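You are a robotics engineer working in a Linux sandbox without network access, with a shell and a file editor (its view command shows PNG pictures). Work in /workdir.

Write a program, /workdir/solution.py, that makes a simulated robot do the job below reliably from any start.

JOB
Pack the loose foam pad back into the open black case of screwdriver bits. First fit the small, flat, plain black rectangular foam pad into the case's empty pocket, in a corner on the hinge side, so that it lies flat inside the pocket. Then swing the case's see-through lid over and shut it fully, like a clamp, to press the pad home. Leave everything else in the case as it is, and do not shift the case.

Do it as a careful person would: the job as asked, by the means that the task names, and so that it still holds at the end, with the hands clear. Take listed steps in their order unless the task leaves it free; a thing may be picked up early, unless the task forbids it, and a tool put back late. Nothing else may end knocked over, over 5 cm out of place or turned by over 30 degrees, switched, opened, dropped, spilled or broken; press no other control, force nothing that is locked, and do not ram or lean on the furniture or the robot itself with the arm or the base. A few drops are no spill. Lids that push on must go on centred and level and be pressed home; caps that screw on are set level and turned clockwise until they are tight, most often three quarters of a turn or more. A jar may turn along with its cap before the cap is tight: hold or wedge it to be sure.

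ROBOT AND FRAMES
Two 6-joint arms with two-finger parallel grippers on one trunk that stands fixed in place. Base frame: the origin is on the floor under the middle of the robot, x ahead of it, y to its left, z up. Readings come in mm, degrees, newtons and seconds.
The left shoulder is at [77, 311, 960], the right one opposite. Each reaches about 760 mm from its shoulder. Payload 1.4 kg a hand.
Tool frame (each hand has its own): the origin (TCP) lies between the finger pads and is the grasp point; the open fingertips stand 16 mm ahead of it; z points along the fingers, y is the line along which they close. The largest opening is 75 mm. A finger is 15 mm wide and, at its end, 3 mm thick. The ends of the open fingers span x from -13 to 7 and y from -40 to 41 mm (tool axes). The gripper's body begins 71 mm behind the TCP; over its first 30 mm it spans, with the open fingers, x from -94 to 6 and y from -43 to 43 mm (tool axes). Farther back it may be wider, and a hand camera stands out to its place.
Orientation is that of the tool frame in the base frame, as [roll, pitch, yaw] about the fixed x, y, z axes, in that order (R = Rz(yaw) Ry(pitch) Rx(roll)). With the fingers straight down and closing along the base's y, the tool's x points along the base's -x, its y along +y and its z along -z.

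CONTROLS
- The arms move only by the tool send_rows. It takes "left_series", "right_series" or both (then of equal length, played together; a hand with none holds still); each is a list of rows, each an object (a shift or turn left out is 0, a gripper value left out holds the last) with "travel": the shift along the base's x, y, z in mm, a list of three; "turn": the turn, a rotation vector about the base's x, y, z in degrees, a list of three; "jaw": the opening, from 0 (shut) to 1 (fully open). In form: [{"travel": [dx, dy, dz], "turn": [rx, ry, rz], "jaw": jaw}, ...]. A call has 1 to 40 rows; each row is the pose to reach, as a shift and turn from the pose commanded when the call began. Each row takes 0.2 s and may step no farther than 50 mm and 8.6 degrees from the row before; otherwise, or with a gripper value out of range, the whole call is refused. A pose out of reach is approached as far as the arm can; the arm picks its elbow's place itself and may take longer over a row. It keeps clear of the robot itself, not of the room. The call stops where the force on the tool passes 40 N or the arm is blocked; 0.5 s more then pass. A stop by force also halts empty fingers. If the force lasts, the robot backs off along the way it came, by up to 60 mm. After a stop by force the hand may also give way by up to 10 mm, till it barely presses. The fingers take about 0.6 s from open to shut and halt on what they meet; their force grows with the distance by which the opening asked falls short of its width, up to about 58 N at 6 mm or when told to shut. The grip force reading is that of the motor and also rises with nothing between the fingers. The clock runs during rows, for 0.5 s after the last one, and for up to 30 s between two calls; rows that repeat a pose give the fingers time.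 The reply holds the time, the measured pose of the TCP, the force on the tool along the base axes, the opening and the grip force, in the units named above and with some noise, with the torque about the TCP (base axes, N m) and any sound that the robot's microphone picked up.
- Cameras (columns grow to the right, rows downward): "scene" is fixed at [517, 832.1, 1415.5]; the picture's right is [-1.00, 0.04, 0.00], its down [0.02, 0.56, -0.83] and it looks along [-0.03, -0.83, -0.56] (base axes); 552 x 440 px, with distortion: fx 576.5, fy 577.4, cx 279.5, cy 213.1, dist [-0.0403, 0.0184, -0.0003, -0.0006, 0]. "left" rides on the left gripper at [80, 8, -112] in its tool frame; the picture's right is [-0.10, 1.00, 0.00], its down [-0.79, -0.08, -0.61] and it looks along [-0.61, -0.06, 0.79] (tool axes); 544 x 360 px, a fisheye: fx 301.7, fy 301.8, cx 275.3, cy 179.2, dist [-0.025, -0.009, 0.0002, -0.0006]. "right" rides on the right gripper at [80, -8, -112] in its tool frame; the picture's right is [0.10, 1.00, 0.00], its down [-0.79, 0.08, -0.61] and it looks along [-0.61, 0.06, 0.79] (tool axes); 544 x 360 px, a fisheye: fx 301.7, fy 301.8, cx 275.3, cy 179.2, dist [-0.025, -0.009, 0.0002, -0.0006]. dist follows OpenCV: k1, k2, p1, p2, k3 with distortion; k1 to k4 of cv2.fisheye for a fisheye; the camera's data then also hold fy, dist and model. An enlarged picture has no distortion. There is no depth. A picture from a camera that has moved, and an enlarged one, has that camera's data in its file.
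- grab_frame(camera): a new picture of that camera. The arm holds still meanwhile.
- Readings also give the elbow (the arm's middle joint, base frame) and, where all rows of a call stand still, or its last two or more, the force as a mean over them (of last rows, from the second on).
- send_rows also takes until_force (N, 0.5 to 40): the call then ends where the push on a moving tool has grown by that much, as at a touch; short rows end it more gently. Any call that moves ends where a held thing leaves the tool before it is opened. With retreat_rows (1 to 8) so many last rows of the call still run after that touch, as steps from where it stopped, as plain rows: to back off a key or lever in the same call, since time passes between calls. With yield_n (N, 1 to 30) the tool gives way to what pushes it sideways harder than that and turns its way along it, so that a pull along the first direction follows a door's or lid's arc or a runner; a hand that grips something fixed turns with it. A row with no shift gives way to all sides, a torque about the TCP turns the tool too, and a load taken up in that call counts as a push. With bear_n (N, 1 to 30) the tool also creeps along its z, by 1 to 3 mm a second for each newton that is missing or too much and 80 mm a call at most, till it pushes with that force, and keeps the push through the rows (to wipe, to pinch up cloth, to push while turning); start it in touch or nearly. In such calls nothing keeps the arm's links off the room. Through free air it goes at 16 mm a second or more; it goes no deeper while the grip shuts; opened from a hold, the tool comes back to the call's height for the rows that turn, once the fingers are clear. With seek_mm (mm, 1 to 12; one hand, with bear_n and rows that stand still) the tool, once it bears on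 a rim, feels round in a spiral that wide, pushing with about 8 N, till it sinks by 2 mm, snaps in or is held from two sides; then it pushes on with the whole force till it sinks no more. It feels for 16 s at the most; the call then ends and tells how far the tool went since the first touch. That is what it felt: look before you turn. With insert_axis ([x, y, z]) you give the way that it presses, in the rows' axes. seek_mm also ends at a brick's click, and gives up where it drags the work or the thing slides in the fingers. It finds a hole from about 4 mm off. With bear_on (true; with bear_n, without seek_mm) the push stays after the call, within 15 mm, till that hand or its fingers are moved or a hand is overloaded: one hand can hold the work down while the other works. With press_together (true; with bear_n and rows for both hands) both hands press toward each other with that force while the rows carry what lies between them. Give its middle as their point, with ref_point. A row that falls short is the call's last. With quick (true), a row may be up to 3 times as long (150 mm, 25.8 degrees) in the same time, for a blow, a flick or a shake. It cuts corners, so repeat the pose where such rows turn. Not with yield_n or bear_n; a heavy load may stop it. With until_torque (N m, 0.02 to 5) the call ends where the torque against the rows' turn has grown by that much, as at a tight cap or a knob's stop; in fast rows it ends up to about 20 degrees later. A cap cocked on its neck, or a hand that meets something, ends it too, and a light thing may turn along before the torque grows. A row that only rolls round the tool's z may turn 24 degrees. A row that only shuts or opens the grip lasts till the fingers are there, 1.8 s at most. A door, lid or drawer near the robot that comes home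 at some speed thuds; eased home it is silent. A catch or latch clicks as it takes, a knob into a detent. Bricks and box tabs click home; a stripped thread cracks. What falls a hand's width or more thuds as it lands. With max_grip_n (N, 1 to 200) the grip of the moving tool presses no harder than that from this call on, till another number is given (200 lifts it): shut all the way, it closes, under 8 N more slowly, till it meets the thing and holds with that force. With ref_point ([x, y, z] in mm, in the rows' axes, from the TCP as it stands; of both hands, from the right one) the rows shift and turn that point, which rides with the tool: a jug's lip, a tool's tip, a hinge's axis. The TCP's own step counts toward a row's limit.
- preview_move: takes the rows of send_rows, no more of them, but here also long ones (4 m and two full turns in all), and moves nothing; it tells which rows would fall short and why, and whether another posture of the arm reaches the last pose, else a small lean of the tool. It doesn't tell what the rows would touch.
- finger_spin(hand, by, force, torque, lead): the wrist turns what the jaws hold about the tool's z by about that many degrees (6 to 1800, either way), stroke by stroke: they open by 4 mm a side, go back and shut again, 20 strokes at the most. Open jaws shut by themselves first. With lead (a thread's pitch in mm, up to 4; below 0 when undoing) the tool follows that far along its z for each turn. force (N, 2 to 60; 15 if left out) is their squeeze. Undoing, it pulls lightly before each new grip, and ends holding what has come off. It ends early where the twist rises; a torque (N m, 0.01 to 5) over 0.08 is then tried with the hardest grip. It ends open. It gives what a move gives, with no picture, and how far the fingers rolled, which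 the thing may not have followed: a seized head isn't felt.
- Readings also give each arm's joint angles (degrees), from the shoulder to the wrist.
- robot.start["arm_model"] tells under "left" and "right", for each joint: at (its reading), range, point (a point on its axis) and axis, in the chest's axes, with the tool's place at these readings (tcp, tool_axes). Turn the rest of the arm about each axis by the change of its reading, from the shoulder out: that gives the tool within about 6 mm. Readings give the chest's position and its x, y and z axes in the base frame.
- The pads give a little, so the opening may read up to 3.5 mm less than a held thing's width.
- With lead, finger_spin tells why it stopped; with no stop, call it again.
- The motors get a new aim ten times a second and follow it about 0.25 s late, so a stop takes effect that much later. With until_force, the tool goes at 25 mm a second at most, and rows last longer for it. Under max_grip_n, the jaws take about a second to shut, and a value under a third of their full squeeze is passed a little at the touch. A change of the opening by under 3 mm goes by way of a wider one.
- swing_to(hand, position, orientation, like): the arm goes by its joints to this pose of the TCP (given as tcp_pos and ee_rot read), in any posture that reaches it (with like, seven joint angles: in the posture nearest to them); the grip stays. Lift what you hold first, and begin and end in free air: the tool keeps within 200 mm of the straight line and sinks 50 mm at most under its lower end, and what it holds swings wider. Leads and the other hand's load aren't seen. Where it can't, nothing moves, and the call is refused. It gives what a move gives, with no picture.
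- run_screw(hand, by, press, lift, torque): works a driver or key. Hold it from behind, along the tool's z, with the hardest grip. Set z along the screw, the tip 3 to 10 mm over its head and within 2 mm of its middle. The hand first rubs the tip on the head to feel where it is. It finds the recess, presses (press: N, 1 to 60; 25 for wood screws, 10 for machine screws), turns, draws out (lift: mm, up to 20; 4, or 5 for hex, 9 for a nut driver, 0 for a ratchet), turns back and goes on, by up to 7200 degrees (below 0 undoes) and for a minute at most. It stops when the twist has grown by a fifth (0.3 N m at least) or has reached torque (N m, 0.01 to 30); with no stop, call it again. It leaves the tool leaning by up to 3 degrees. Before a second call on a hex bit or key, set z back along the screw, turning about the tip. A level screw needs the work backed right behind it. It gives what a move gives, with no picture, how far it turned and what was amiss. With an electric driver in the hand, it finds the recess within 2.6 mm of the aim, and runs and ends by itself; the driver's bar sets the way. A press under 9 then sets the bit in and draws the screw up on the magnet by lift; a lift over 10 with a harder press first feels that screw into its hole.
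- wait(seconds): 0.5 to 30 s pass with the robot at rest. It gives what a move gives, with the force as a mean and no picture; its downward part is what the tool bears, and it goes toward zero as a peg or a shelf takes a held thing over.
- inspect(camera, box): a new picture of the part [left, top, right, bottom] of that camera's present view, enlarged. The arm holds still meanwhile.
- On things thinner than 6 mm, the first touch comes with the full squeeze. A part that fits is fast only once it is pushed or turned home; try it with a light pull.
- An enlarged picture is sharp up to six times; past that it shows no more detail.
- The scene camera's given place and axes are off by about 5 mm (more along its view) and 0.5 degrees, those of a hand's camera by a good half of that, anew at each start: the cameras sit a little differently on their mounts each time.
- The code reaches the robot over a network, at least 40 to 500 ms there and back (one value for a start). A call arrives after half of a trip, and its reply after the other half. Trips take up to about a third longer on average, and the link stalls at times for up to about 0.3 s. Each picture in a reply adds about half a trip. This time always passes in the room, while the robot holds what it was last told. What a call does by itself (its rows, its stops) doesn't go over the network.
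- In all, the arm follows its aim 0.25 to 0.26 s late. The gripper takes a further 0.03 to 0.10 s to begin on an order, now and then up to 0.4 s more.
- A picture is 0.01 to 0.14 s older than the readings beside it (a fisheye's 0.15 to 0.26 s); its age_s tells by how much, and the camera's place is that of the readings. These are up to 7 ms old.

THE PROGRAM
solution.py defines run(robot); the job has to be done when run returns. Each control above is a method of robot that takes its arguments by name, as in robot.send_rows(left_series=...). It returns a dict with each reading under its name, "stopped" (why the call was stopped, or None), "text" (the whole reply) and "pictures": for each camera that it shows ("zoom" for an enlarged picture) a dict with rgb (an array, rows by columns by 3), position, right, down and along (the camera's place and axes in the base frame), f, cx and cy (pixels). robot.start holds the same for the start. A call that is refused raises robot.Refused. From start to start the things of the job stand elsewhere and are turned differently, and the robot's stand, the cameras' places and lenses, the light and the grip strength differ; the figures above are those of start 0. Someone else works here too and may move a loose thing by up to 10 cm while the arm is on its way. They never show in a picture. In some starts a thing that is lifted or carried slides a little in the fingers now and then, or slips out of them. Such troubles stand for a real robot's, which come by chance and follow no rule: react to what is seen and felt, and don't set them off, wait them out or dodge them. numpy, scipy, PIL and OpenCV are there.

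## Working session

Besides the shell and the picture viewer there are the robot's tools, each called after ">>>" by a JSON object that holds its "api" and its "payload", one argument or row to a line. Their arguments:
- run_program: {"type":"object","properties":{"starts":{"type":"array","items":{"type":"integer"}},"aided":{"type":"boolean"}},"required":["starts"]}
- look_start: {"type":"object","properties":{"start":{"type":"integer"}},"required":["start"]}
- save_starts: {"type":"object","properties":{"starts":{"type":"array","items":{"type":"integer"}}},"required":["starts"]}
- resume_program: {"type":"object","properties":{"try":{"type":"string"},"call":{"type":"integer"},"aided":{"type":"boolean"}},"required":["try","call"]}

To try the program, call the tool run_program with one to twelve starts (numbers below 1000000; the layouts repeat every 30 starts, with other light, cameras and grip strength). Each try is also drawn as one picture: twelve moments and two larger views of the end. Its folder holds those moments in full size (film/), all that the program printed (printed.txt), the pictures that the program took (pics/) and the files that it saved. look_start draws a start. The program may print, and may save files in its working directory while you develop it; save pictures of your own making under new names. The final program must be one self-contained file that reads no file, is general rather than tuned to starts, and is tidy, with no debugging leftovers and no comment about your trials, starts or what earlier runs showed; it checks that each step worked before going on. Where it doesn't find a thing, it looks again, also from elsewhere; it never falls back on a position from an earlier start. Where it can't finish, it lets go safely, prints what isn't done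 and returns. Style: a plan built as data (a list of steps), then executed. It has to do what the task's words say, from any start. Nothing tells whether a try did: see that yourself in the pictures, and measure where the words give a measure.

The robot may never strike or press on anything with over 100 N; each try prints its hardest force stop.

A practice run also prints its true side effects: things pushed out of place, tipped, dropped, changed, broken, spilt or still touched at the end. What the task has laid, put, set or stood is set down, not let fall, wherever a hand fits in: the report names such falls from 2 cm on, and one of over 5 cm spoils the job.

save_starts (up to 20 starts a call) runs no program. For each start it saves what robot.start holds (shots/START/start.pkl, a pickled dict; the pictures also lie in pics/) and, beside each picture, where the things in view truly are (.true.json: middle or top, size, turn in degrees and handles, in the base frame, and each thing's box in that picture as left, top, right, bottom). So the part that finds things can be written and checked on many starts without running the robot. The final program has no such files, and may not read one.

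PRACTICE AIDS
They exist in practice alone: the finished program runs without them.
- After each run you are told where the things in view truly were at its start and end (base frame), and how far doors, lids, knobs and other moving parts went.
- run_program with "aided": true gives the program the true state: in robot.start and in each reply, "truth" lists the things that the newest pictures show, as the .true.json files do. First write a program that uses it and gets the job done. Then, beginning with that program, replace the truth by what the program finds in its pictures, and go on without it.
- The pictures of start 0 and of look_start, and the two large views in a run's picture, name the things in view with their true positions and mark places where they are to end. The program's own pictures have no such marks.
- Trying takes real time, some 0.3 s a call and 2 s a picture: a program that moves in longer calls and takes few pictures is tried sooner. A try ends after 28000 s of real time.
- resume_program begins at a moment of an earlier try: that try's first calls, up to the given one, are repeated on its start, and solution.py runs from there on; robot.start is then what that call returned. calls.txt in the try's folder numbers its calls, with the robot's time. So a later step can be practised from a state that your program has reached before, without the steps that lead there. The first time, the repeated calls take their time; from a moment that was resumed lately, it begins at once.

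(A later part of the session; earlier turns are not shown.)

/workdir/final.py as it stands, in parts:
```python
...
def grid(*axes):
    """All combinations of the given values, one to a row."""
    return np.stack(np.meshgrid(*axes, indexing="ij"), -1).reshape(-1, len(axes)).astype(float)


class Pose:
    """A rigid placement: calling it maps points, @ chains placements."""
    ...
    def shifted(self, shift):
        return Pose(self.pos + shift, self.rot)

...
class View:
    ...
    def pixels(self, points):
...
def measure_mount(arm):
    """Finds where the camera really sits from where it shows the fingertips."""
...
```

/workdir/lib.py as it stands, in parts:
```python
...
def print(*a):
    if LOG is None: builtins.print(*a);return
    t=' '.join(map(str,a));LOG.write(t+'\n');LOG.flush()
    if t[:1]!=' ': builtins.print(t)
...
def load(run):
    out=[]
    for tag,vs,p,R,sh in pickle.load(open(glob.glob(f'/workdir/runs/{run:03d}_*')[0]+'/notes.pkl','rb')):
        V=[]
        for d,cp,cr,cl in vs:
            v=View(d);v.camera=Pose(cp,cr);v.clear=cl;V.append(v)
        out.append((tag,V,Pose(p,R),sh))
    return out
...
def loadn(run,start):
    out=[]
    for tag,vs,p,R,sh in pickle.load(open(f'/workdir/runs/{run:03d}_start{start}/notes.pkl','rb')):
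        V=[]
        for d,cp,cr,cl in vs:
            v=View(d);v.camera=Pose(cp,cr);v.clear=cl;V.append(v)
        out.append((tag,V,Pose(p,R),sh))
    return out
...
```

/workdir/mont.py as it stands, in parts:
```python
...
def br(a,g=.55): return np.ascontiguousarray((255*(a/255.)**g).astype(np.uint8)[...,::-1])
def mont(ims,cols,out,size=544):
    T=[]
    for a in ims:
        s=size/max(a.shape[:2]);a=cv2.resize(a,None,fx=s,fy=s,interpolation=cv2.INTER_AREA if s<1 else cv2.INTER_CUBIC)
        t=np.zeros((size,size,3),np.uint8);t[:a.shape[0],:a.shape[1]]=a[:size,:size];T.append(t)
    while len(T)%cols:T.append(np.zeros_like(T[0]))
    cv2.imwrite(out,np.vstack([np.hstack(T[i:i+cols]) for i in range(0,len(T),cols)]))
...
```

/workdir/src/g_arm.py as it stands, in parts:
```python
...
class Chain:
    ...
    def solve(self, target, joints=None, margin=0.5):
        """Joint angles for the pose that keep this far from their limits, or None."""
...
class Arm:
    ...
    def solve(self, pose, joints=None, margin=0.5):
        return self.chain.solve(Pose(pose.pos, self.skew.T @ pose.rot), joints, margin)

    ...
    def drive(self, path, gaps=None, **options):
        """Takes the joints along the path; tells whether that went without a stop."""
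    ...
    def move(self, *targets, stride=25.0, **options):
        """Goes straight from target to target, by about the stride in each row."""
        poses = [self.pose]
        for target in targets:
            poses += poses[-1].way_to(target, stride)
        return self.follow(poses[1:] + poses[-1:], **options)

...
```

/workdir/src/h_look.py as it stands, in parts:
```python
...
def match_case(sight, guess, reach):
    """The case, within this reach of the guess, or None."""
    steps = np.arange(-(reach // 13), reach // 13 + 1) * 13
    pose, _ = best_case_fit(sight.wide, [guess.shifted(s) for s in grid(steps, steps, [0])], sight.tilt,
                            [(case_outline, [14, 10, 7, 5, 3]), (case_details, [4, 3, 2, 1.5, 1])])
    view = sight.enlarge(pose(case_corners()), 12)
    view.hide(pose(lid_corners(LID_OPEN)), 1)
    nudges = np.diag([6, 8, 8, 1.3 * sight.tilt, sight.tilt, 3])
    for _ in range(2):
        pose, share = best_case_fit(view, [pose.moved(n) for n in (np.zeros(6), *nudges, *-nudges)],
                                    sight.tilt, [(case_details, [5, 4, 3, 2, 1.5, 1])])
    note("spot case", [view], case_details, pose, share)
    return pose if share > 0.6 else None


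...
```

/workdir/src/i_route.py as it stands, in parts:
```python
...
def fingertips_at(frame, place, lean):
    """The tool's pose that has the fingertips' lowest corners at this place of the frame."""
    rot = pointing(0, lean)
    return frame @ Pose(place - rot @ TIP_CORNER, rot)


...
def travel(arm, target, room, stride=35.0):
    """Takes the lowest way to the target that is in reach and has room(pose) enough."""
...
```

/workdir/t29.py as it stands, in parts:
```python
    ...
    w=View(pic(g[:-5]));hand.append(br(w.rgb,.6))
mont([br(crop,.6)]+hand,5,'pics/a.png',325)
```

```bash
cd /workdir; for s in 19 26 24; do echo "#### $s"; sed -n '/^dropped/,$p' runs/025_start$s/log.txt | grep -E "^\w|seat|rake|>> true|>> lid raked|spot pad|case \[|!!" | sed 's/array//g; s/  */ /g' | cut -c1-150 | head -60; done
```

```text
#### 19
dropped (([ 1., 32., 15.]), 90.0, 50)
lower the pad into the pocket: dropped on purpose
bring the pad to the case: the pad has slipped out
 spot pad pos [572.04 -29. 724.58] rot [0.01 0.04] hd 116.7 share 0.36
 spot pad pos [578.47 -24.74 723.36] rot [-0.05 0. ] hd 98.9 share 0.25
find the pad: no camera shows the pad
 case [499.37 15.12 714.62] skew [ 1.47 -0.5 -0.59]
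 == feel that the pad lies flat seat_pad
 >> true pad (([ 1. , 32. , 10.5]), 90.0, 50)
 >> true pad (([ 1. , 32. , 10.5]), 90.0, 50)
 seat tips at [-4.67 -2.87 8.75]
 >> true pad (([ 1. , 32. , 10.5]), 90.0, 50)
 seat tips at [ 2.9 3.53 18.77]
 >> true pad (([ 1. , 32. , 10.5]), 90.0, 50)
 seat tips at [-6.83 -4. 8.54]
 >> true pad (([ 1. , 32. , 10.5]), 90.0, 50)
 seat tips at [ 3.16 4.04 18.79]
feel that the pad lies flat: the pad does not lie flat in the pocket
 == feel that the pad lies flat rake_off_case
 >> true pad (([ 1. , 32. , 10.5]), 90.0, 50)
 rake from [-1.8 -8.07 26.45]
feel that the pad lies flat: the right arm cannot reach [497. 54. 758.]
 spot pad pos [572.47 -25.95 727.03] rot [0.05 0.03] hd 116.7 share 0.39
 spot pad pos [572.37 -27.49 725.74] rot [ 0.02 -0.03] hd 116.7 share 0.37
 spot pad pos [ 558.04 -138.21 722.59] rot [-0.06 -4.36] hd 100.1 share 0.50
find the pad: no camera shows the pad
 case [500.23 14.67 714.31] skew [ 1.53 -0.59 -0.52]
 == feel that the pad lies flat seat_pad
 >> true pad (([ 1. , 32. , 10.5]), 90.0, 50)
 >> true pad (([ 1. , 32. , 10.5]), 90.0, 50)
 seat tips at [-5.77 -3.65 8.8 ]
 >> true pad (([ 1. , 32. , 10.5]), 90.0, 50)
 seat tips at [ 3.12 3.39 23.42]
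 >> true pad (([ 1. , 32. , 10.5]), 90.0, 50)
 seat tips at [-7.16 -3.35 8.85]
 >> true pad (([ 1. , 32. , 10.5]), 90.0, 50)
 seat tips at [ 3.47 4.4 19.52]
feel that the pad lies flat: the pad does not lie flat in the pocket
 == feel that the pad lies flat rake_off_case
 >> true pad (([ 1. , 32. , 10.5]), 90.0, 50)
 rake from [-2.53 -8.55 25.47]
feel that the pad lies flat: the right arm cannot reach [497. 54. 758.]
 spot pad pos [578.96 -25.98 723.97] rot [0.02 0.02] hd 99.8 share 0.22
 spot pad pos [579.27 -24.32 725.61] rot [0.05 0.15] hd 99.9 share 0.21
 spot pad pos [ 560.97 -137.14 720.03] rot [-0.53 -3.19] hd 98.4 share 0.51
find the pad: no camera shows the pad
 case [502.66 12.93 712.18] skew [ 1.57 -0.46 -0.49]
 == feel that the pad lies flat seat_pad
 >> true pad (([ 1. , 32. , 10.5]), 90.0, 50)
 >> true pad (([ 1. , 32. , 10.5]), 90.0, 50)
 seat tips at [-5.51 -4.21 10.9 ]
 >> true pad (([ 1. , 32. , 10.5]), 90.0, 50)
 seat tips at [ 2.19 2.46 26.32]
 >> true pad (([ 1. , 32. , 10.5]), 90.0, 50)
 seat tips at [-6.01 -2.59 11.35]
 >> true pad (([ 1. , 32. , 10.5]), 90.0, 50)
 seat tips at [ 1.72 3.33 26.04]
feel that the pad lies flat: the pad does not lie flat in the pocket
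 == feel that the pad lies flat rake_off_case
 >> true pad (([ 1. , 32. , 10.5]), 90.0, 51)
#### 26
dropped (([-2., 6., 26.]), 90.0, 2)
lower the pad into the pocket: dropped on purpose
bring the pad to the case: the pad has slipped out
 spot pad pos [ 570.79 -130.7 726.73] rot [ 0.01 -0.03] hd 114.8 share 0.35
 spot pad pos [ 570.82 -131.82 726.02] rot [-0. -0.] hd 114.8 share 0.36
find the pad: no camera shows the pad
 case [493.48 -87.86 723.96] skew [-3.8 0.44 1.52]
 == feel that the pad lies flat seat_pad
 >> true pad (([-2. , 6. , 21.5]), 90.0, 2)
 >> true pad (([ 1. , 5. , 22.5]), 45.0, 69)
 seat tips at [ -3.06 -10.02 8.2 ]
 >> true pad (([ 1. , 9. , 21.5]), 54.0, 61)
 seat tips at [ 8.79 -2.85 19.22]
 >> true pad (([-1. , 14. , 22.5]), 23.0, 72)
 seat tips at [-6.87 -1.46 4.62]
 >> true pad (([-1. , 16. , 22.5]), 24.0, 73)
 seat tips at [3.77 1.39 7.7 ]
feel that the pad lies flat: the pad does not lie flat in the pocket
 == feel that the pad lies flat rake_off_case
 >> true pad (([-1. , 16. , 22.5]), 24.0, 73)
 rake from [-2.79 -8.01 25.59]
 raked pos [492.32 -85.04 718.85] rot [0. 0.] hd 0.2 share 0.00
 >> lid raked (124.9, [518.0, -105.0, 742.0]) tip [-2.87 52.57 24.6 ] [-6.8 -6.8 2.6] None
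 >> true pad (([-1. , 58. , 22.5]), 21.0, 76)
find the pad: no camera shows the pad
 case [493.37 -39.08 721.98] skew [-1.04 -0.34 3.12]
 == feel that the pad lies flat seat_pad
feel that the pad lies flat: the hand camera has lost the case
 == feel that the pad lies flat rake_off_case
feel that the pad lies flat: the hand camera has lost the case
find the pad: no camera shows the pad
 case [506.68 -40.87 720.66] skew [-0.79 -0.06 3.08]
 == feel that the pad lies flat seat_pad
 >> true pad (([13. , 44. , 21.5]), -4.0, 106)
 >> true pad (([13. , 36. , 21.5]), -18.0, 113)
 seat tips at [-2.4 8.11 17.39]
 >> true pad (([10. , 31. , 22.5]), -38.0, 117)
 seat tips at [ 7.58 4.69 12.73]
 >> true pad (([10. , 27. , 22.5]), -26.0, 106)
 seat tips at [-7.32 -2.01 6.64]
 >> true pad (([ 9. , 27. , 22.5]), -24.0, 104)
 seat tips at [0.92 2.3 5.25]
feel that the pad lies flat: the pad does not lie flat in the pocket
 == feel that the pad lies flat rake_off_case
 >> true pad (([ 9. , 27. , 22.5]), -24.0, 104)
 rake from [-1.98 -6.56 26.65]
 raked pos [505.81 -46.14 719.19] rot [0. 0.] hd -4.6 share 0.00
 >> lid raked (123.5, [529.0, -80.0, 742.0]) tip [-1.97 50.15 24.36] [-3.3 -4.2 1. ] None
 >> true pad (([12. , 58. , 22.5]), -34.0, 116)
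find the pad: no camera shows the pad
 case [509.6 -12.22 720.69] skew [-0.89 0.53 3.06]
 == feel that the pad lies flat seat_pad
 >> true pad (([12. , 58. , 22.5]), -34.0, 116)
 >> true pad (([12. , 59. , 22.5]), -21.0, 104)
 seat tips at [-4.33 -1.33 9.45]
 >> true pad (([12. , 59. , 22.5]), -22.0, 103)
 seat tips at [1.25 1.78 5.29]
 >> true pad (([12. , 58. , 22.5]), -25.0, 105)
 seat tips at [-4.26 -2.21 8.76]
 >> true pad (([11. , 57. , 22.5]), -22.0, 102)
#### 24
dropped (([-2., 44., 4.]), -90.0, 0)
lower the pad into the pocket: dropped on purpose
bring the pad to the case: the pad has slipped out
 spot pad pos [490.68 -46.72 717.85] rot [-0.14 -0.12] hd -0.1 share 1.00
find room to grip the pad: neither hand can grip the pad where it lies
 case [494.63 -82.99 720.95] skew [0.07 1.79 4.28]
 >> true pad (([-2. , 44. , -0.5]), -90.0, 0)
 rake from [-2.78 50.71 11.28]
 raked pos [495.3 -85.07 720.66] rot [0. 0.] hd 0.4 share 0.00
 >> lid raked (123.8, [519.0, -150.0, 742.0]) tip [-32.21 77.69 9.67] [ 2.7 1.7 -0.8] None
 >> true pad (([-10. , 51. , -0.5]), -93.0, 0)
 spot pad pos [482.12 -39.6 717.7 ] rot [-0.24 -0.15] hd -2.8 share 1.00
find room to grip the pad: neither hand can grip the pad where it lies
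 case [494.5 -83.08 720.95] skew [0.11 1.83 4.28]
 >> true pad (([-10. , 51. , -0.5]), -93.0, 0)
 rake from [-10.84 58.09 12.45]
 raked pos [496.05 -84.95 719.49] rot [0. 0.] hd 0.4 share 0.00
 >> lid raked (123.8, [519.0, -150.0, 742.0]) tip [-38.98 85.52 10.65] [2.7 1.7 0. ] None
 >> true pad (([-17. , 57. , -0.5]), -95.0, 0)
 spot pad pos [475.11 -34.13 717.29] rot [-0.25 -0.2 ] hd -4.5 share 1.00
find room to grip the pad: neither hand can grip the pad where it lies
 case [494.39 -82.83 721.14] skew [0.06 1.73 4.27]
 >> true pad (([-17. , 57. , -0.5]), -95.0, 0)
 rake from [-18.66 63.9 10.94]
 raked pos [495.24 -84.42 721.01] rot [0. 0.] hd 0.4 share 0.00
 >> lid raked (123.8, [519.0, -150.0, 742.0]) tip [-38.67 86.12 12.93] [ 6. 1.7 -0.4] None
 >> true pad (([-28. , 66. , 0.5]), -99.0, 2)
 spot pad pos [463.63 -25.28 716.75] rot [0.4 0.24] hd 171.5 share 0.99
 spot pad pos [467.76 -20.21 728.73] rot [-0.64 2.43] hd 167.9 share 1.00
 case [495.04 -84.78 725.24] skew [-3.26 1.79 3.97]
 == feel that the pad lies flat seat_pad
 >> true pad (([0. , 0. , 2.5]), -90.0, 0)
 >> true pad (([0. , 1. , 2.5]), -90.0, 0)
 seat tips at [-7.28 -4.83 14.3 ]
 >> true pad (([0. , 1. , 2.5]), -90.0, 0)
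 seat tips at [ 1.12 0.85 14.24]
 case [489.46 -90.23 716.2 ] skew [ 0.44 -0.36 3.67]
 !! send_rows None ['heard: click'] t 366.8 [([388.1, -161.0, 789.9], 35.5)] {'name': 'foam pad', 'centre': [492.0, -89.0, 727.0], 'size': [31.0, 39.0
```

```bash
cd /workdir; cat > t34.py <<'E'
from lib import *
ims=[]
for run,start in ((25,26),(25,19),(25,12),(25,13),(25,22),(24,22),(24,25),(24,23)):
    N=loadn(run,start);k=[i for i,n in enumerate(N) if n[0]=='dropped'][0]
    sel=[N[k]]+[n for n in N[k:] if n[0]=='spot case' and n[1][0].camera.pos[2]<1100][:1]
    for tag,V,p,sh in sel:
        v=V[0];px=v.pixels(p(grid([-45,35],[-35,50],[0,30])));lo=np.maximum(px.min(0),0).astype(int);hi=px.max(0).astype(int)
        a=br(np.clip(v.rgb[lo[1]:hi[1],lo[0]:hi[0]]*2.2,0,255),.6);ims.append(cv2.resize(a,(270,270),interpolation=cv2.INTER_AREA if a.shape[0]>270 else cv2.INTER_CUBIC))
        cv2.putText(ims[-1],f'{run}/{start} {tag}',(3,14),0,.45,(255,0,255),1)
mont(ims,5,'pics/a.png',270)
E
OMP_NUM_THREADS=1 python t34.py
```

```text
(no output)
```

View /workdir/pics/a.png

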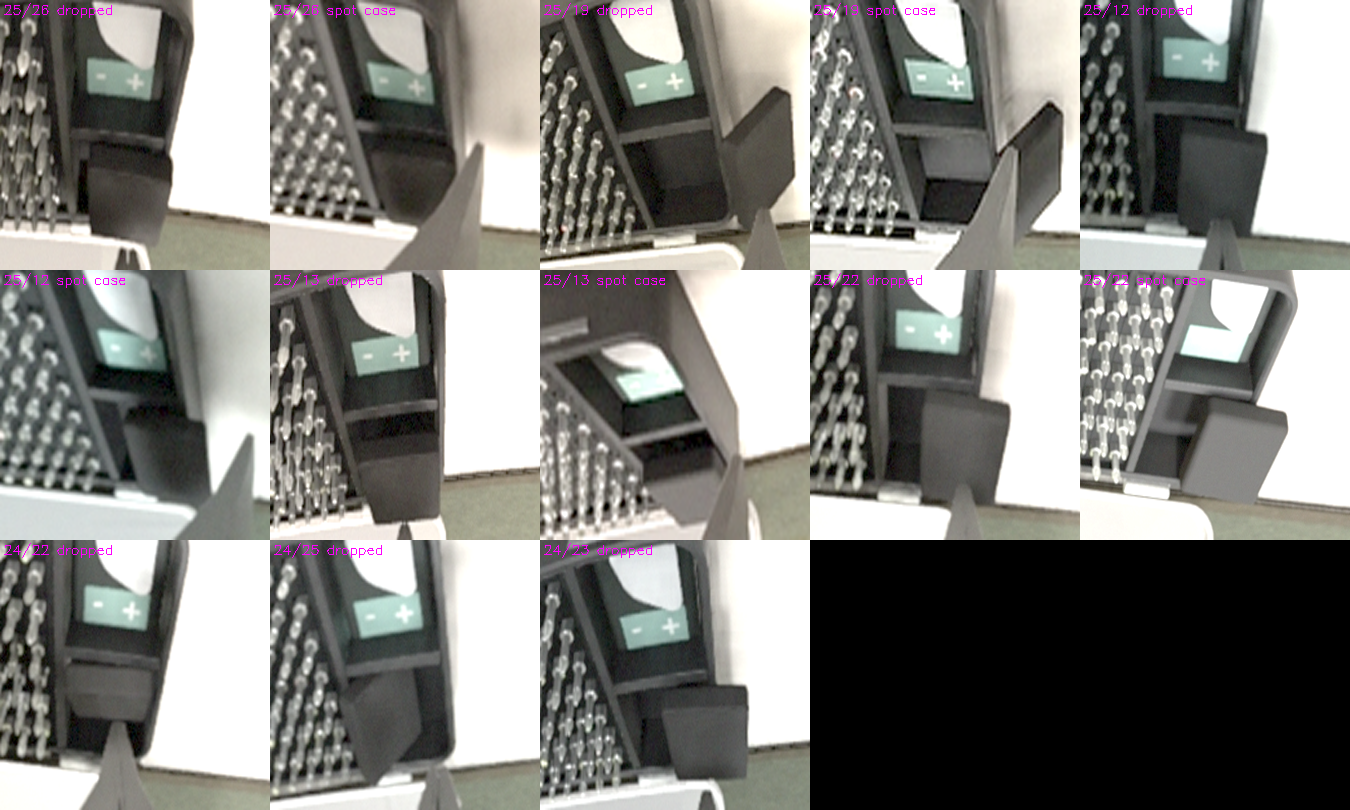

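```bash
cd /workdir; sed -n '/^dropped/,$p' runs/025_start19/log.txt | sed -n '14,42p' | cut -c1-200; echo; grep -h -B1 -A2 "lead off" runs/025_start22/log.txt | grep -E "lead off|grip along" | head -24 | cut -c1-200;  grep "grip along\|grip [lr]" runs/025_start{12,19,24}/log.txt | cut -c10-100
```

```text
    travel right 0.0 0.0 12
    travel left 0.0 0.0 8
    travel left 0.0 0.0 6
find the pad: no camera shows the pad
    == find the pad approach_case
    travel left 0.0 0.0 12
    travel right 0.0 0.0 17
    lead off [-0.04 -0.04 -0.03 -0.   -0.08 -0.05] bias [ 0.15  0.02 -0.31  0.16  0.08  0.12] drag [0.12 0.76 0.38 0.48 0.37 0.29]
  fingers pos [442.45  62.63 785.88] rot [177.03   0.09] hd -179.2 share 0.47
  spot case pos [499.28  13.93 715.43] rot [-1.46  0.53] hd 1.3 share 0.76
    case [499.37  15.12 714.62] skew [ 1.47 -0.5  -0.59]
    lead off [ 0.04  0.05 -0.34  0.34  0.06 -0.05] bias [ 0.15  0.02 -0.31  0.16  0.08  0.12] drag [0.12 0.76 0.38 0.48 0.37 0.29]
    == feel that the pad lies flat seat_pad
  track case pos [498.77  12.52 714.79] rot [-0.05  0.12] hd 0.7 share 0.85
  >> true pad (array([ 1. , 32. , 10.5]), 90.0, 50)
    lead off [ 0.19 -0.01 -0.19  0.22  0.02  0.09] bias [ 0.08 -0.01 -0.24  0.09  0.14  0.04] drag [0.16 0.74 0.33 0.43 0.33 0.33]
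  track case pos [498.99  12.4  714.69] rot [-0.   -0.07] hd 0.8 share 0.93
  >> true pad (array([ 1. , 32. , 10.5]), 90.0, 50)
    seat tips at [-4.67 -2.87  8.75]
  track case pos [497.6   14.42 714.06] rot [ 0.04 -0.17] hd 1.0 share 0.86
  >> true pad (array([ 1. , 32. , 10.5]), 90.0, 50)
    seat tips at [ 2.9   3.53 18.77]
  track case pos [498.04  13.2  714.69] rot [0.03 0.22] hd 0.6 share 0.89
  >> true pad (array([ 1. , 32. , 10.5]), 90.0, 50)
    seat tips at [-6.83 -4.    8.54]
  track case pos [497.77  14.09 714.04] rot [-0.07 -0.19] hd 0.8 share 0.87
  >> true pad (array([ 1. , 32. , 10.5]), 90.0, 50)
    seat tips at [ 3.16  4.04 18.79]
feel that the pad lies flat: the pad does not lie flat in the pocket

    lead off [-0.02  0.05 -0.25  0.08  0.08  0.02] bias [ 0.01 -0.   -0.04  0.06  0.   -0.04] drag [0.19 0.75 0.28 0.35 0.32 0.27]
    lead off [-0.04  0.09 -0.74  0.59  0.09 -0.09] bias [ 0.01 -0.05 -0.11  0.12 -0.02 -0.08] drag [0.19 0.72 0.24 0.32 0.33 0.25]
    lead off [-0.03 -0.04 -0.61  0.55 -0.01  0.02] bias [ 0.04 -0.12 -0.03  0.04 -0.01 -0.02] drag [0.2  0.77 0.28 0.36 0.33 0.28]
    grip along 1.5 height 7.2 cant 1.1 gap 30.1 force 14.5
    lead off [-0.1   0.1  -0.27  0.39  0.02 -0.09] bias [ 0.04 -0.12 -0.03  0.04 -0.01 -0.02] drag [0.2  0.77 0.28 0.36 0.33 0.28]
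    lead off [-0.04  0.03  0.46 -0.12  0.03 -0.01] bias [ 0.03 -0.05 -0.09  0.11  0.05 -0.02] drag [0.2  0.79 0.23 0.24 0.26 0.29]
    grip along -1.4 height 2.1 cant 0.4 gap 30.0 force 10.8
    lead off [ 0.02 -0.02  0.07 -0.06 -0.    0.03] bias [ 0.03 -0.05 -0.09  0.11  0.05 -0.02] drag [0.2  0.79 0.23 0.24 0.26 0.29]
    lead off [-0.03  0.17 -0.22  0.24  0.01 -0.01] bias [ 0.03 -0.05 -0.12  0.08  0.05 -0.  ] drag [0.2  0.79 0.24 0.22 0.26 0.29]
    grip along -0.6 height 2.6 cant 1.2 gap 30.3 force 13.2
    lead off [-0.03 -0.16 -0.04  0.32  0.01 -0.07] bias [ 0.03 -0.17 -0.09  0.05  0.05  0.  ] drag [0.2  0.79 0.31 0.3  0.26 0.3 ]
    lead off [ 0.01  0.05 -0.54  0.02  0.04 -0.02] bias [-0.08 -0.2  -0.01  0.    0.02 -0.1 ] drag [0.2  0.84 0.27 0.27 0.26 0.32]
    lead off [-0.11  0.01 -0.59  0.69  0.01 -0.06] bias [-0.11 -0.21  0.06 -0.04 -0.04 -0.1 ] drag [0.19 0.83 0.32 0.29 0.29 0.32]
    lead off [-0.06  0.05  0.24 -0.26  0.   -0.06] bias [-0.06 -0.22  0.11 -0.14  0.01 -0.02] drag [0.22 0.84 0.3  0.27 0.32 0.37]
    grip along 1.3 height 3.2 cant 1.1 gap 30.3 force 10.9
    lead off [-0.14  0.12 -0.29  0.12 -0.   -0.11] bias [-0.06 -0.22  0.11 -0.14  0.01 -0.02] drag [0.22 0.84 0.3  0.27 0.32 0.37]
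    lead off [-0.16 -0.09  0.08 -0.01 -0.    0.04] bias [-0.06 -0.23  0.14 -0.27 -0.    0.03] drag [0.22 0.76 0.27 0.16 0.33 0.24]
    grip along -2.1 height 3.3 cant 0.8 gap 30.5 force 13.4
    lead off [ 0.14  0.01  0.12 -0.22  0.06  0.02] bias [-0.04 -0.12 -0.08 -0.11  0.04  0.02] drag [0.21 0.83 0.38 0.33 0.32 0.26]
    lead off [ 0.11 -0.05  0.1  -0.14  0.08  0.08] bias [-0.04 -0.12 -0.08 -0.11  0.04  0.02] drag [0.21 0.83 0.38 0.33 0.32 0.26]
    lead off [-0.08 -0.15 -0.25  0.33 -0.11 -0.09] bias [ 0.06 -0.13 -0.09 -0.05  0.04  0.01] drag [0.2  0.79 0.33 0.32 0.32 0.26]
    lead off [-0.02  0.08 -0.4   0.4  -0.06 -0.01] bias [ 0.06 -0.13 -0.09 -0.05  0.04  0.01] drag [0.2  0.79 0.33 0.32 0.32 0.26]
    lead off [ 0.11 -0.03 -0.42  0.39  0.14  0.  ] bias [ 0.04 -0.15 -0.12  0.02  0.02 -0.04] drag [0.22 0.78 0.35 0.27 0.32 0.29]
    lead off [ 0.02  0.04 -0.22  0.26  0.11  0.05] bias [-0.02 -0.03 -0.2   0.15 -0.12 -0.13] drag [0.15 0.82 0.35 0.41 0.27 0.28]
start12/log.txt:    grip left 20 False
start12/log.txt:    grip along 0.0 height 3.6 cant 0.0 gap 30.1 force 12.3
start12/log.txt:    grip along -0.3 height 5.3 cant 0.0 gap 30.6 force 6.9
start12/log.txt:    grip right 20 True
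start12/log.txt:    grip along 2.6 height 1.5 cant 0.9 gap 30.4 force 11.8
start12/log.txt:    grip along -0.2 height 6.8 cant 1.6 gap 30.3 force 6.2
start12/log.txt:    grip along -1.5 height 6.6 cant 1.1 gap 30.1 force 11.7
start12/log.txt:    grip along -1.3 height 6.8 cant 1.7 gap 30.1 force 12.3
start19/log.txt:    grip left 20 True
start19/log.txt:    grip left 20 True
start19/log.txt:    grip along -0.7 height 5.2 cant 1.1 gap 30.2 force 11.9
start19/log.txt:    grip along -0.6 height 5.3 cant 1.1 gap 30.2 force 11.9
start24/log.txt:    grip right 20 True
start24/log.txt:    grip along -0.5 height 3.4 cant 1.1 gap 30.3 force 14.2
start24/log.txt:    grip along -0.7 height 5.3 cant 1.6 gap 29.8 force 13.8
start24/log.txt:    grip along -0.3 height 5.2 cant 1.7 gap 30.6 force 9.3
start24/log.txt:    grip right 20 True
start24/log.txt:    grip along -0.0 height 4.7 cant 1.3 gap 30.4 force 8.6
start24/log.txt:    grip along 0.1 height 4.8 cant 1.4 gap 30.4 force 9.3
```

```bash
cd /workdir; cat > t35.py <<'E'
from lib import *
st=pickle.load(open('shots/19/start.pkl','rb'))
class R: start=st
a=Arm(R,'right');print(a.chain.limits.T)
case=Pose([498,13,714.5])
for p in ((-6,-4,6.5),(2,4,6.5),(2,4,18),(-2,30,26),(-2,40,26)):
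    print(p,a.solve(fingertips_at(case,p,20)))
N=loadn(25,19)
E
OMP_NUM_THREADS=1 python t35.py; grep -n "seat tips" -B2 runs/025_start19/log.txt | head -12 | cut -c1-100; python - <<'E'
import pickle
N=pickle.load(open('/workdir/runs/025_start19/notes.pkl','rb'))
print([(i,n[0]) for i,n in enumerate(N)][14:36])
E
```

```text
[[-148.  -88.    2.  -88.    2. -118.]
 [ 173.  118.  175.   88.  178.  118.]]
(-6, -4, 6.5) [ 36.52  66.12  57.65  39.94 101.74  34.84]
(2, 4, 6.5) [ 36.7   69.71  50.39  43.64 101.8   35.01]
(2, 4, 18) [ 36.7   68.58  49.95  45.21 101.8   35.01]
(-2, 30, 26) [ 39.15  73.58  38.    52.66 102.47  37.42]
(-2, 40, 26) [ 39.96  77.74  29.59  57.09 102.69  38.22]
87-  track case pos [498.99  12.4  714.69] rot [-0.   -0.07] hd 0.8 share 0.93
88-  >> true pad (array([ 1. , 32. , 10.5]), 90.0, 50)
89:    seat tips at [-4.67 -2.87  8.75]
90-  track case pos [497.6   14.42 714.06] rot [ 0.04 -0.17] hd 1.0 share 0.86
91-  >> true pad (array([ 1. , 32. , 10.5]), 90.0, 50)
92:    seat tips at [ 2.9   3.53 18.77]
93-  track case pos [498.04  13.2  714.69] rot [0.03 0.22] hd 0.6 share 0.89
94-  >> true pad (array([ 1. , 32. , 10.5]), 90.0, 50)
95:    seat tips at [-6.83 -4.    8.54]
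96-  track case pos [497.77  14.09 714.04] rot [-0.07 -0.19] hd 0.8 share 0.87
97-  >> true pad (array([ 1. , 32. , 10.5]), 90.0, 50)
98:    seat tips at [ 3.16  4.04 18.79]
[(14, 'track pad'), (15, 'spot case'), (16, 'track case'), (17, 'track case'), (18, 'dropped'), (19, 'spot case'), (20, 'spot pad'), (21, 'spot pad'), (22, 'fingers'), (23, 'spot case'), (24, 'track case'), (25, 'track case'), (26, 'track case'), (27, 'track case'), (28, 'track case'), (29, 'track case'), (30, 'spot case'), (31, 'spot pad'), (32, 'spot pad'), (33, 'spot pad'), (34, 'fingers'), (35, 'spot case')]
```

```bash
cd /workdir; python - <<'E'
import cv2
from mont import mont
mont([cv2.imread(f'runs/025_start19/n{i:03d}_{k}.jpg') for i,k in ((25,0),(26,0),(26,1))],3,'pics/a.png',520)
E
ls runs/025_start19/film; grep -n "" runs/025_start19/calls.txt | sed -n '92,112p' | cut -d: -f2 | tr '\n' ';'
```

```text
00_0s.png
01_33s.png
02_83s.png
03_111s.png
04_166s.png
05_224s.png
06_339s.png
07_418s.png
08_455s.png
09_541s.png
10_609s.png
11_689s.png
92 186.0 s grab_frame;93 186.3 s inspect;94 187.4 s send_rows;95 188.3 s send_rows;96 191.7 s send_rows;97 191.8 s grab_frame;98 192.1 s inspect;99 194.3 s send_rows;100 197.3 s send_rows;101 197.4 s grab_frame;102 197.7 s inspect;103 199.5 s send_rows;104 202.4 s send_rows;105 202.6 s grab_frame;106 202.9 s inspect;107 205.1 s send_rows;108 208.0 s send_rows;109 208.2 s grab_frame;110 208.5 s inspect;111 210.3 s send_rows;112 211.6 s send_rows;
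```

View /workdir/pics/a.png

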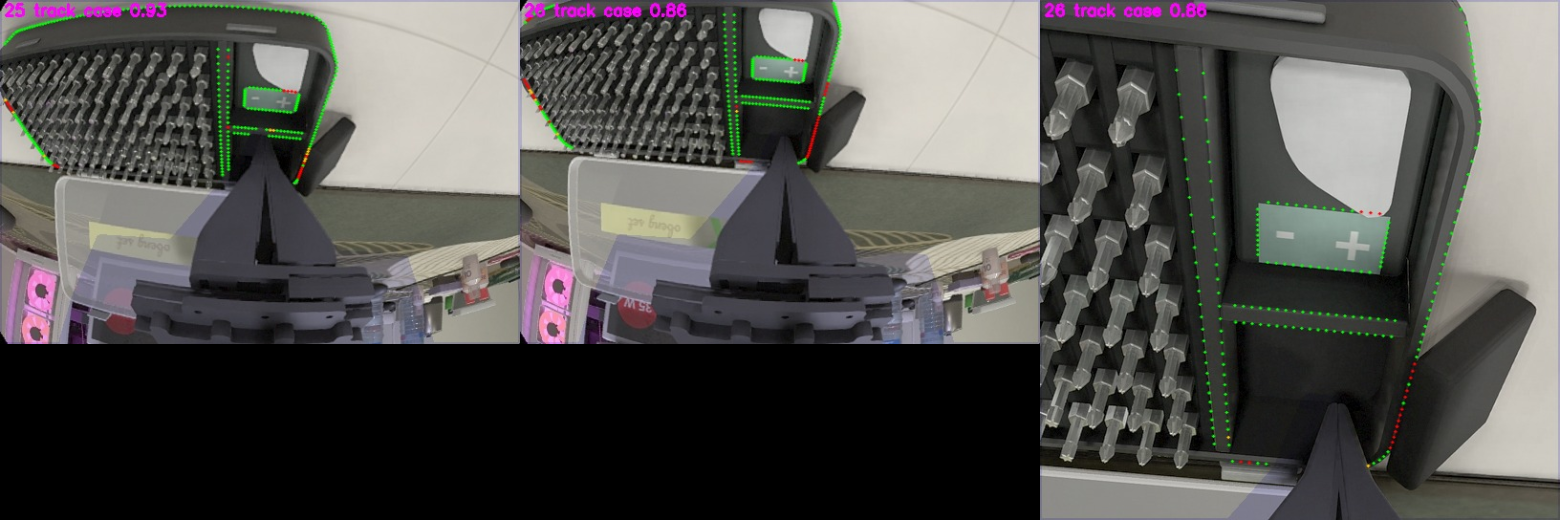

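```bash
cd /workdir; cat > solution.py <<'E'
def run(robot):
    print(robot.start['text'][:1500])
    r=robot.send_rows(right_series=[{"travel":[0,0,-3*k]} for k in range(1,4)])
    print([l for l in r['text'].split('\n') if not l.startswith('left')])
E
```

```text
(no output)
```

>>> {"api": "resume_program", "payload": {
  "try": "runs/025_start19",
  "call": 100,
  "aided": true
}}

```text
start 19: the program ran to its end; ended at 195 s after 1 calls; force stops 0; side effects: bit case is still touched; case foam was not pressed home; case lid does not stay where it was left; picture: runs/026_start19/film.png
truly, at the start (base frame, mm): foam pad middle [478.0, 260.0, 724.0], turned 80.0 degrees; bit case pocket top [492.0, 10.0, 723.0], turned -90.0 degrees; bit case lid middle [557.0, -50.0, 778.0], turned to 123.8 degrees (shut 0.0, open 180.0); blue brush middle [320.0, 613.0, 723.0], turned -82.0 degrees; bit case middle [471.0, -60.0, 731.0], turned -90.0 degrees; plastic spudger middle [360.0, 610.0, 722.0], turned -94.0 degrees; small opening pick middle [440.0, 11.0, 733.0], turned -90.0 degrees; bit magnetiser middle [447.0, 10.0, 727.0], turned -90.0 degrees; alcohol pad middle [440.0, 600.0, 734.0], turned -90.0 degrees; power adapter middle [575.0, -50.0, 749.0], turned 0.0 degrees; microfibre cloth middle [374.0, 798.0, 721.0]
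truly, at the end (base frame, mm): foam pad middle [492.0, 43.0, 734.0], turned 90.0 degrees; bit case pocket top [493.0, 10.0, 723.0], turned -90.0 degrees; bit case lid middle [557.0, -50.0, 779.0], turned to 123.2 degrees (shut 0.0, open 180.0); cross bit middle [507.0, -16.0, 737.0], turned -90.0 degrees; cross bit middle [494.0, -16.0, 737.0], turned -90.0 degrees; cross bit middle [482.0, -16.0, 737.0], turned -90.0 degrees; cross bit middle [506.0, -24.0, 737.0], turned -90.0 degrees; cross bit middle [494.0, -24.0, 737.0], turned -90.0 degrees; cross bit middle [482.0, -24.0, 737.0], turned -90.0 degrees; cross bit middle [470.0, -16.0, 737.0], turned -90.0 degrees; cross bit middle [506.0, -32.0, 737.0], turned -90.0 degrees; cross bit middle [494.0, -32.0, 737.0], turned -90.0 degrees; cross bit middle [470.0, -24.0, 737.0], turned -90.0 degrees; cross bit middle [482.0, -32.0, 737.0], turned -90.0 degrees; cross bit middle [458.0, -16.0, 737.0], turned -90.0 degrees; star bit middle [506.0, -40.0, 737.0], turned -90.0 degrees
truly, parts that move: bit case lid turns from 0 (shut) to 180 (open) degrees: 123.8 at the start, 123.2 to 123.8 on the way, 123.2 at the end; laptop lid turns from 0 (shut) to 130 (open) degrees: -0 at the start, -0 to -0 on the way, -0 at the end
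t: 193.6
left_tcp_pos: [301.6, 402.7, 985.7]
left_ee_rot: [179.8, -0.4, -179.8]
left_contact_force: [-1.2, -1.7, -0.3]
left_moment: [-0.01, -0.02, 0.05]
left_finger_gap: 0.3
left_finger_force: 29.2
left_joint angles: [-19.6, 7.1, 0.0, 95.8, 77.4, 90.3, -19.4]
left_elbow: [108.9, 316.3, 1222.4]
right_tcp_pos: [502.5, 18.5, 754.5]
right_ee_rot: [-178.5, 19.8, -178.2]
right_contact_force: [6.9, 4.8, 8.9]
right_moment: [0.02, 0.03, -0.05]
right_finger_gap: 0.0
right_finger_force: 0.1
right_joint angles: [37.0, 70.4, 0.0, 45.0, 49.0, 102.5, 33.8]
right_elbow: [274.9, -137.1, 1050.2]
right joints allow a turn about the tool's z of: [80.0, -150.0]
chest position: [-0.3, 0.0, 960.0]
chest axes: [[1.0, 0.0, 0.0002], [0.0, 1.0, 0.0], [-0.0002, 0.0, 1.0]]
['t: 194.9', 'right_tcp_pos: [502.6, 18.8, 754.0]', 'right_ee_rot: [-178.5, 19.9, -178.2]', 'right_contact_force: [-1.8, -0.8, 9.9]', 'right_moment: [0.01, 0.04, -0.01]', 'right_finger_gap: 0.0', 'right_finger_force: 0.2', 'right_joint angles: [37.1, 70.5, 0.0, 45.2, 48.8, 102.6, 33.8]', 'right_elbow: [274.3, -139.5, 1048.3]', "right joints allow a turn about the tool's z of: [80.0, -150.0]", 'chest position: [-0.3, 0.0, 960.0]', 'chest axes: [[1.0, 0.0, 0.0002], [0.0, 1.0, 0.0], [-0.0002, 0.0, 1.0]]']
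```

```bash
cd /workdir; for f in runs/02[2-5]_*/log.txt; do awk '/== /{s=$2" "$3} /fingers pos/{printf "%s:%s ", substr(s,1,5), $NF}' $f | cut -c1-150; echo -n "| "; done | fold -w 220; echo; grep -h "seat tips" runs/025_start{12,13,22,24}/log.txt | tr -s ' ' | tr '\n' ';'
```

```text
reach:0.58 grip :0.55 swing:0.84 
| reach:0.87 grip :0.93 reach:0.84 grip :0.90 reach:0.84 grip :0.93 reach:0.82 grip :0.93 swing:0.75 
| reach:0.49 grip :0.53 swing:0.75 
| reach:1.00 grip :0.99 swing:0.91 
| reach:0.20 grip :0.43 
| reach:0.39 grip :0.50 reach:0.41 grip :0.44 swing:0.83 
| reach:0.78 reach:0.72 grip :0.84 reach:0.74 grip :0.82 reach:0.73 grip :0.82 reach:0.72 grip :0.81 reach:0.70 grip :0.81 reach:0.71 grip :0.79 reach:0
| reach:0.71 grip :0.82 reach:0.70 grip :0.83 reach:0.69 grip :0.83 swing:0.80 
| reach:0.34 grip :0.48 swing:0.77 
| reach:0.48 reach:0.29 grip :0.44 swing:0.82 
| reach:0.80 grip :0.90 swing:0.87 
| reach:0.63 grip :0.82 swing:0.75 
| reach:0.36 grip :0.44 reach:0.90 grip :0.89 swing:0.83 
| reach:1.00 grip :1.00 swing:0.75 
| reach:0.93 grip :0.94 
| reach:0.75 grip :0.80 swing:0.89 
| reach:1.00 grip :1.00 reach:1.00 grip :1.00 reach:0.82 grip :0.84 reach:0.72 grip :0.84 reach:0.71 grip :0.81 reach:0.76 grip :0.81 
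| reach:0.68 grip :0.79 
| reach:0.99 reach:0.96 grip :0.99 
| reach:0.65 grip :0.83 
| reach:0.62 grip :0.81 
| reach:1.00 grip :1.00 reach:1.00 grip :1.00 
| reach:0.86 grip :0.92 reach:0.87 grip :0.95 find :0.72 swing:0.83 
| reach:0.50 grip :0.58 find :0.50 swing:0.87 
| reach:0.68 grip :0.85 reach:0.67 grip :0.82 find :0.47 find :0.42 find :0.47 find :0.42 find :0.43 
| reach:1.00 grip :1.00 reach:1.00 grip :1.00 find :0.61 swing:0.81 
| reach:0.99 grip :1.00 find :0.67 find :0.75 find :0.85 reach:0.91 grip :0.83 swing:0.77 
| reach:0.74 grip :0.71 find :0.77 find :0.81 find :0.74 find :0.70 find :0.74 find :0.75 
| 
 seat tips at [-3.47 -8.61 11.81]; seat tips at [ 7.54 -0.76 12.74]; seat tips at [-5.65 -6.51 13.78]; seat tips at [ 2.44 3.05 13.92]; seat tips at [-4.21 -5.1 11.27]; seat tips at [ 6.43 -0.57 13.01]; seat tips at [-7.28 -4.83 14.3 ]; seat tips at [ 1.12 0.85 14.24];
```

```bash
cd /workdir; python - <<'E'
import cv2,pickle
from mont import mont
ims=[]
for d,k in (('022_start15',1),('023_start15',1),('022_start10',1),('025_start19',2),('025_start13',1),('025_start22',1)):
    N=pickle.load(open(f'runs/{d}/notes.pkl','rb'));i=[i for i,n in enumerate(N) if n[0]=='fingers'][k]
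    a=cv2.imread(f'runs/{d}/n{i:03d}_0.jpg');ims.append(a)
mont(ims,3,'pics/a.png',500)
E
```

```text
(no output)
```

View /workdir/pics/a.png

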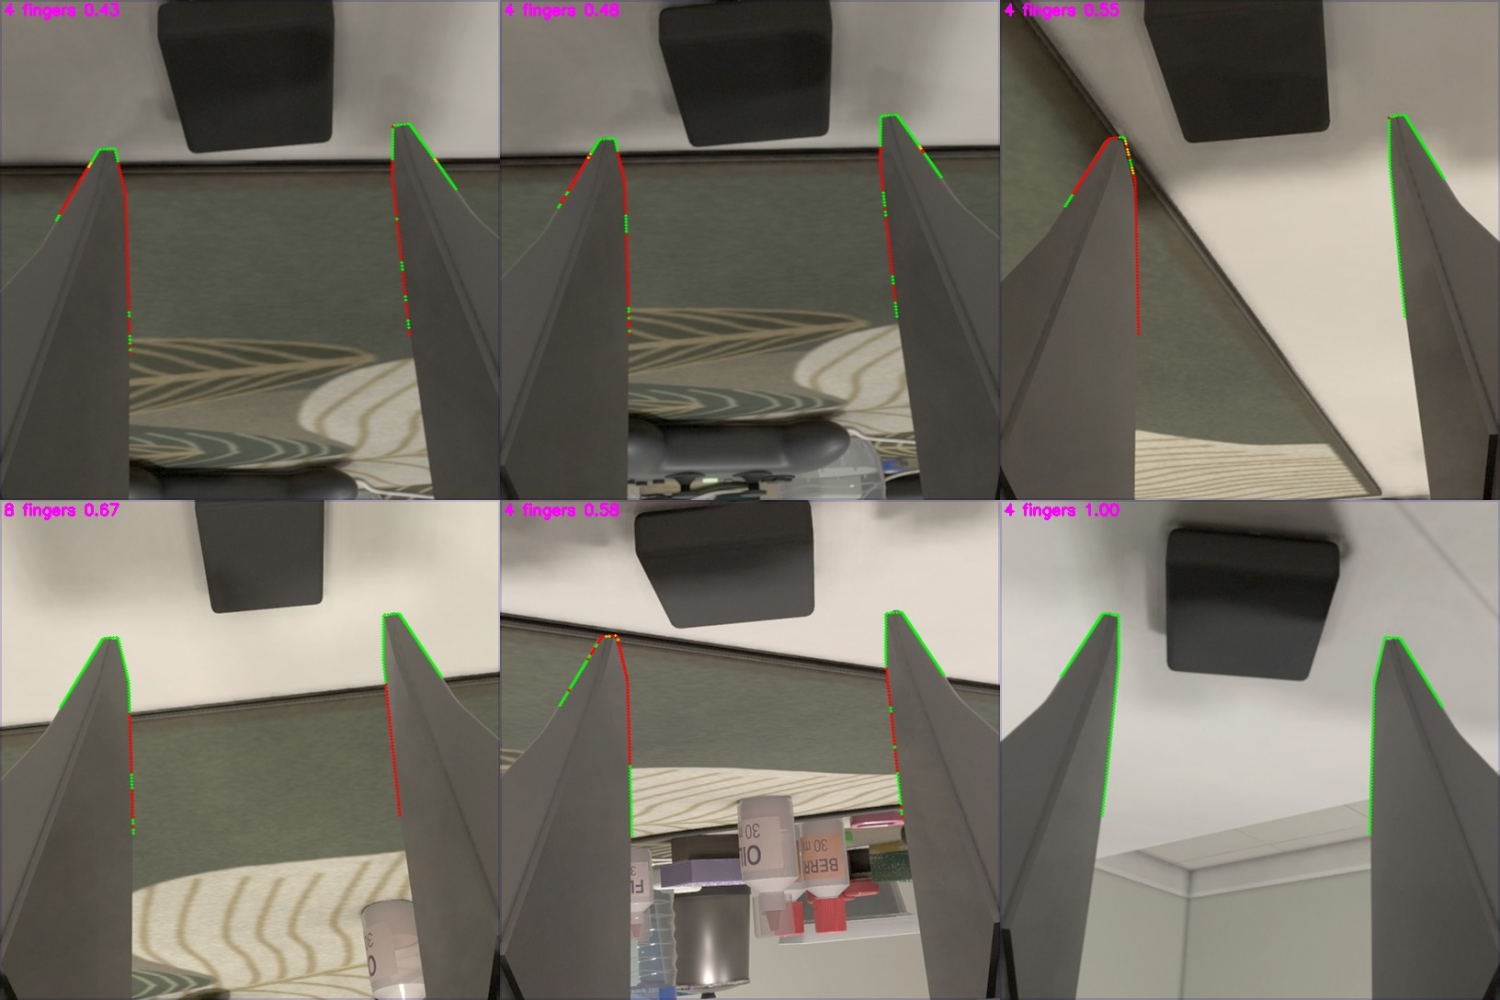

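```bash
cd /workdir; cat > solution.py <<'E'
import sys;sys.path.insert(0,'/workdir')
from lib import *
def run(robot):
    job=Job(robot);arm=job.arms[0]
    for a in job.arms:
        measure_mount(a)
    base=fingertips_at(Pose([483,-20,720]),[0,0,40],20)
    travel(arm,base,lambda p:99)
    rng=np.random.default_rng(1)
    for k in range(9):
        t=base.shifted(rng.uniform(-4,4,3))
        arm.move(t,stride=6);goal=arm.solve(t,arm.joints)
        rows=[arm.joints-goal]
        for _ in range(3):
            arm.reply=robot.wait(seconds=.5);rows.append(arm.joints-goal)
        arm.drive([arm.joints]);rows.append(arm.joints-goal)
        arm.reply=robot.wait(seconds=.5);rows.append(arm.joints-goal)
        r=np.array(rows)
        print('J2',r[:,1],'J3',r[:,2],'J4',r[:,3])
    print(arm.joints,arm.bias,arm.drag)
E
```

```text
(no output)
```

>>> {"api": "run_program", "payload": {
  "starts": [22],
  "aided": true
}}

```text
start 22: the program ran to its end; ended at 78 s after 59 calls; force stops 0; side effects: none; picture: runs/027_start22/film.png
truly, at the start (base frame, mm): foam pad middle [423.0, 47.0, 724.0], turned -133.0 degrees; bit case pocket top [542.0, -90.0, 723.0], turned -90.0 degrees; bit case lid middle [607.0, -150.0, 778.0], turned to 123.8 degrees (shut 0.0, open 180.0); square bit middle [483.0, -189.0, 737.0], turned -90.0 degrees; square bit middle [495.0, -197.0, 737.0], turned -90.0 degrees; flat bit middle [495.0, -213.0, 737.0], turned -90.0 degrees; square bit middle [507.0, -189.0, 737.0], turned -90.0 degrees; square bit middle [507.0, -197.0, 737.0], turned -90.0 degrees; flat bit middle [507.0, -213.0, 737.0], turned -90.0 degrees; flat bit middle [507.0, -221.0, 737.0], turned -90.0 degrees; star bit middle [507.0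, -157.0, 737.0], turned -90.0 degrees; star bit middle [508.0, -141.0, 737.0], turned -90.0 degrees; square bit middle [520.0, -197.0, 737.0], turned -90.0 degrees; hex bit middle [520.0, -181.0, 737.0], turned -90.0 degrees; flat bit middle [520.0, -213.0, 737.0], turned -90.0 degrees; flat bit middle [520.0, -221.0, 737.0], turned -90.0 degrees
truly, at the end (base frame, mm): foam pad middle [423.0, 47.0, 724.0], turned -133.0 degrees; bit case pocket top [542.0, -90.0, 723.0], turned -90.0 degrees; bit case lid middle [607.0, -150.0, 778.0], turned to 123.8 degrees (shut 0.0, open 180.0); small opening pick middle [490.0, -89.0, 733.0], turned -90.0 degrees; bit magnetiser middle [497.0, -90.0, 727.0], turned -90.0 degrees; cross bit middle [483.0, -117.0, 737.0], turned -90.0 degrees; cross bit middle [495.0, -117.0, 737.0], turned -90.0 degrees; cross bit middle [508.0, -117.0, 737.0], turned -90.0 degrees; cross bit middle [520.0, -117.0, 737.0], turned -90.0 degrees; cross bit middle [483.0, -125.0, 737.0], turned -90.0 degrees; cross bit middle [495.0, -125.0, 737.0], turned -90.0 degrees; cross bit middle [508.0, -125.0, 737.0], turned -90.0 degrees; cross bit middle [532.0, -117.0, 737.0], turned -90.0 degrees; cross bit middle [520.0, -125.0, 737.0], turned -90.0 degrees; cross bit middle [544.0, -117.0, 737.0], turned -90.0 degrees; cross bit middle [483.0, -133.0, 737.0], turned -90.0 degrees
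truly, parts that move: bit case lid turns from 0 (shut) to 180 (open) degrees: 123.8 at the start, 123.8 to 123.8 on the way, 123.8 at the end
  fingers pos [ 347.93 -186.81  943.86] rot [179.54  -0.  ] hd 179.9 share 0.86
  fingers pos [ 267.47   45.93 1005.32] rot [-179.07   -0.01] hd 179.7 share 0.86
    travel right 0.0 0.0 9
J2 [0.37 0.39 0.39 0.41 0.32 0.34] J3 [-0.77 -0.84 -0.84 -0.87 -0.75 -0.79] J4 [0.29 0.34 0.34 0.36 0.52 0.56]
J2 [0.42 0.41 0.4  0.39 0.48 0.46] J3 [-0.44 -0.41 -0.43 -0.4  -0.28 -0.25] J4 [ 0.09  0.07  0.09  0.07 -0.12 -0.15]
J2 [0.58 0.58 0.56 0.56 0.6  0.54] J3 [-0.47 -0.49 -0.47 -0.47 -0.74 -0.67] J4 [0.34 0.36 0.36 0.36 0.71 0.62]
J2 [0.7  0.68 0.53 0.51 0.49 0.55] J3 [-0.7  -0.7  -0.59 -0.55 -0.05 -0.2 ] J4 [ 0.43  0.45  0.34  0.32 -0.16 -0.  ]
J2 [-0.16 -0.14 -0.14 -0.12 -0.12 -0.1 ] J3 [ 0.04  0.01  0.01 -0.02 -0.51 -0.46] J4 [0.19 0.2  0.2  0.22 0.62 0.57]
J2 [0.31 0.31 0.3  0.27 0.08 0.15] J3 [-0.16 -0.18 -0.2  -0.15  0.96  0.84] J4 [-0.13 -0.11 -0.1  -0.15 -1.16 -1.02]
J2 [-0.06 -0.06 -0.05 -0.12 -0.12 -0.14] J3 [0.26 0.23 0.15 0.28 1.01 1.04] J4 [-0.02  0.01  0.08 -0.06 -0.72 -0.73]
J2 [-0.34 -0.32 -0.31 -0.31 -0.3  -0.29] J3 [0.55 0.51 0.48 0.48 0.28 0.29] J4 [-0.3  -0.29 -0.27 -0.27  0.06  0.04]
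J2 [-0.46 -0.44 -0.42 -0.41 -0.43 -0.46] J3 [0.71 0.67 0.63 0.63 0.47 0.6 ] J4 [-0.33 -0.31 -0.3  -0.31 -0.26 -0.36]
[ 34.29  56.14  67.59  39.32 100.97  32.51] [-0.05 -0.23  0.19 -0.18 -0.01  0.06] [0.22 0.95 0.38 0.47 0.27 0.17]
```

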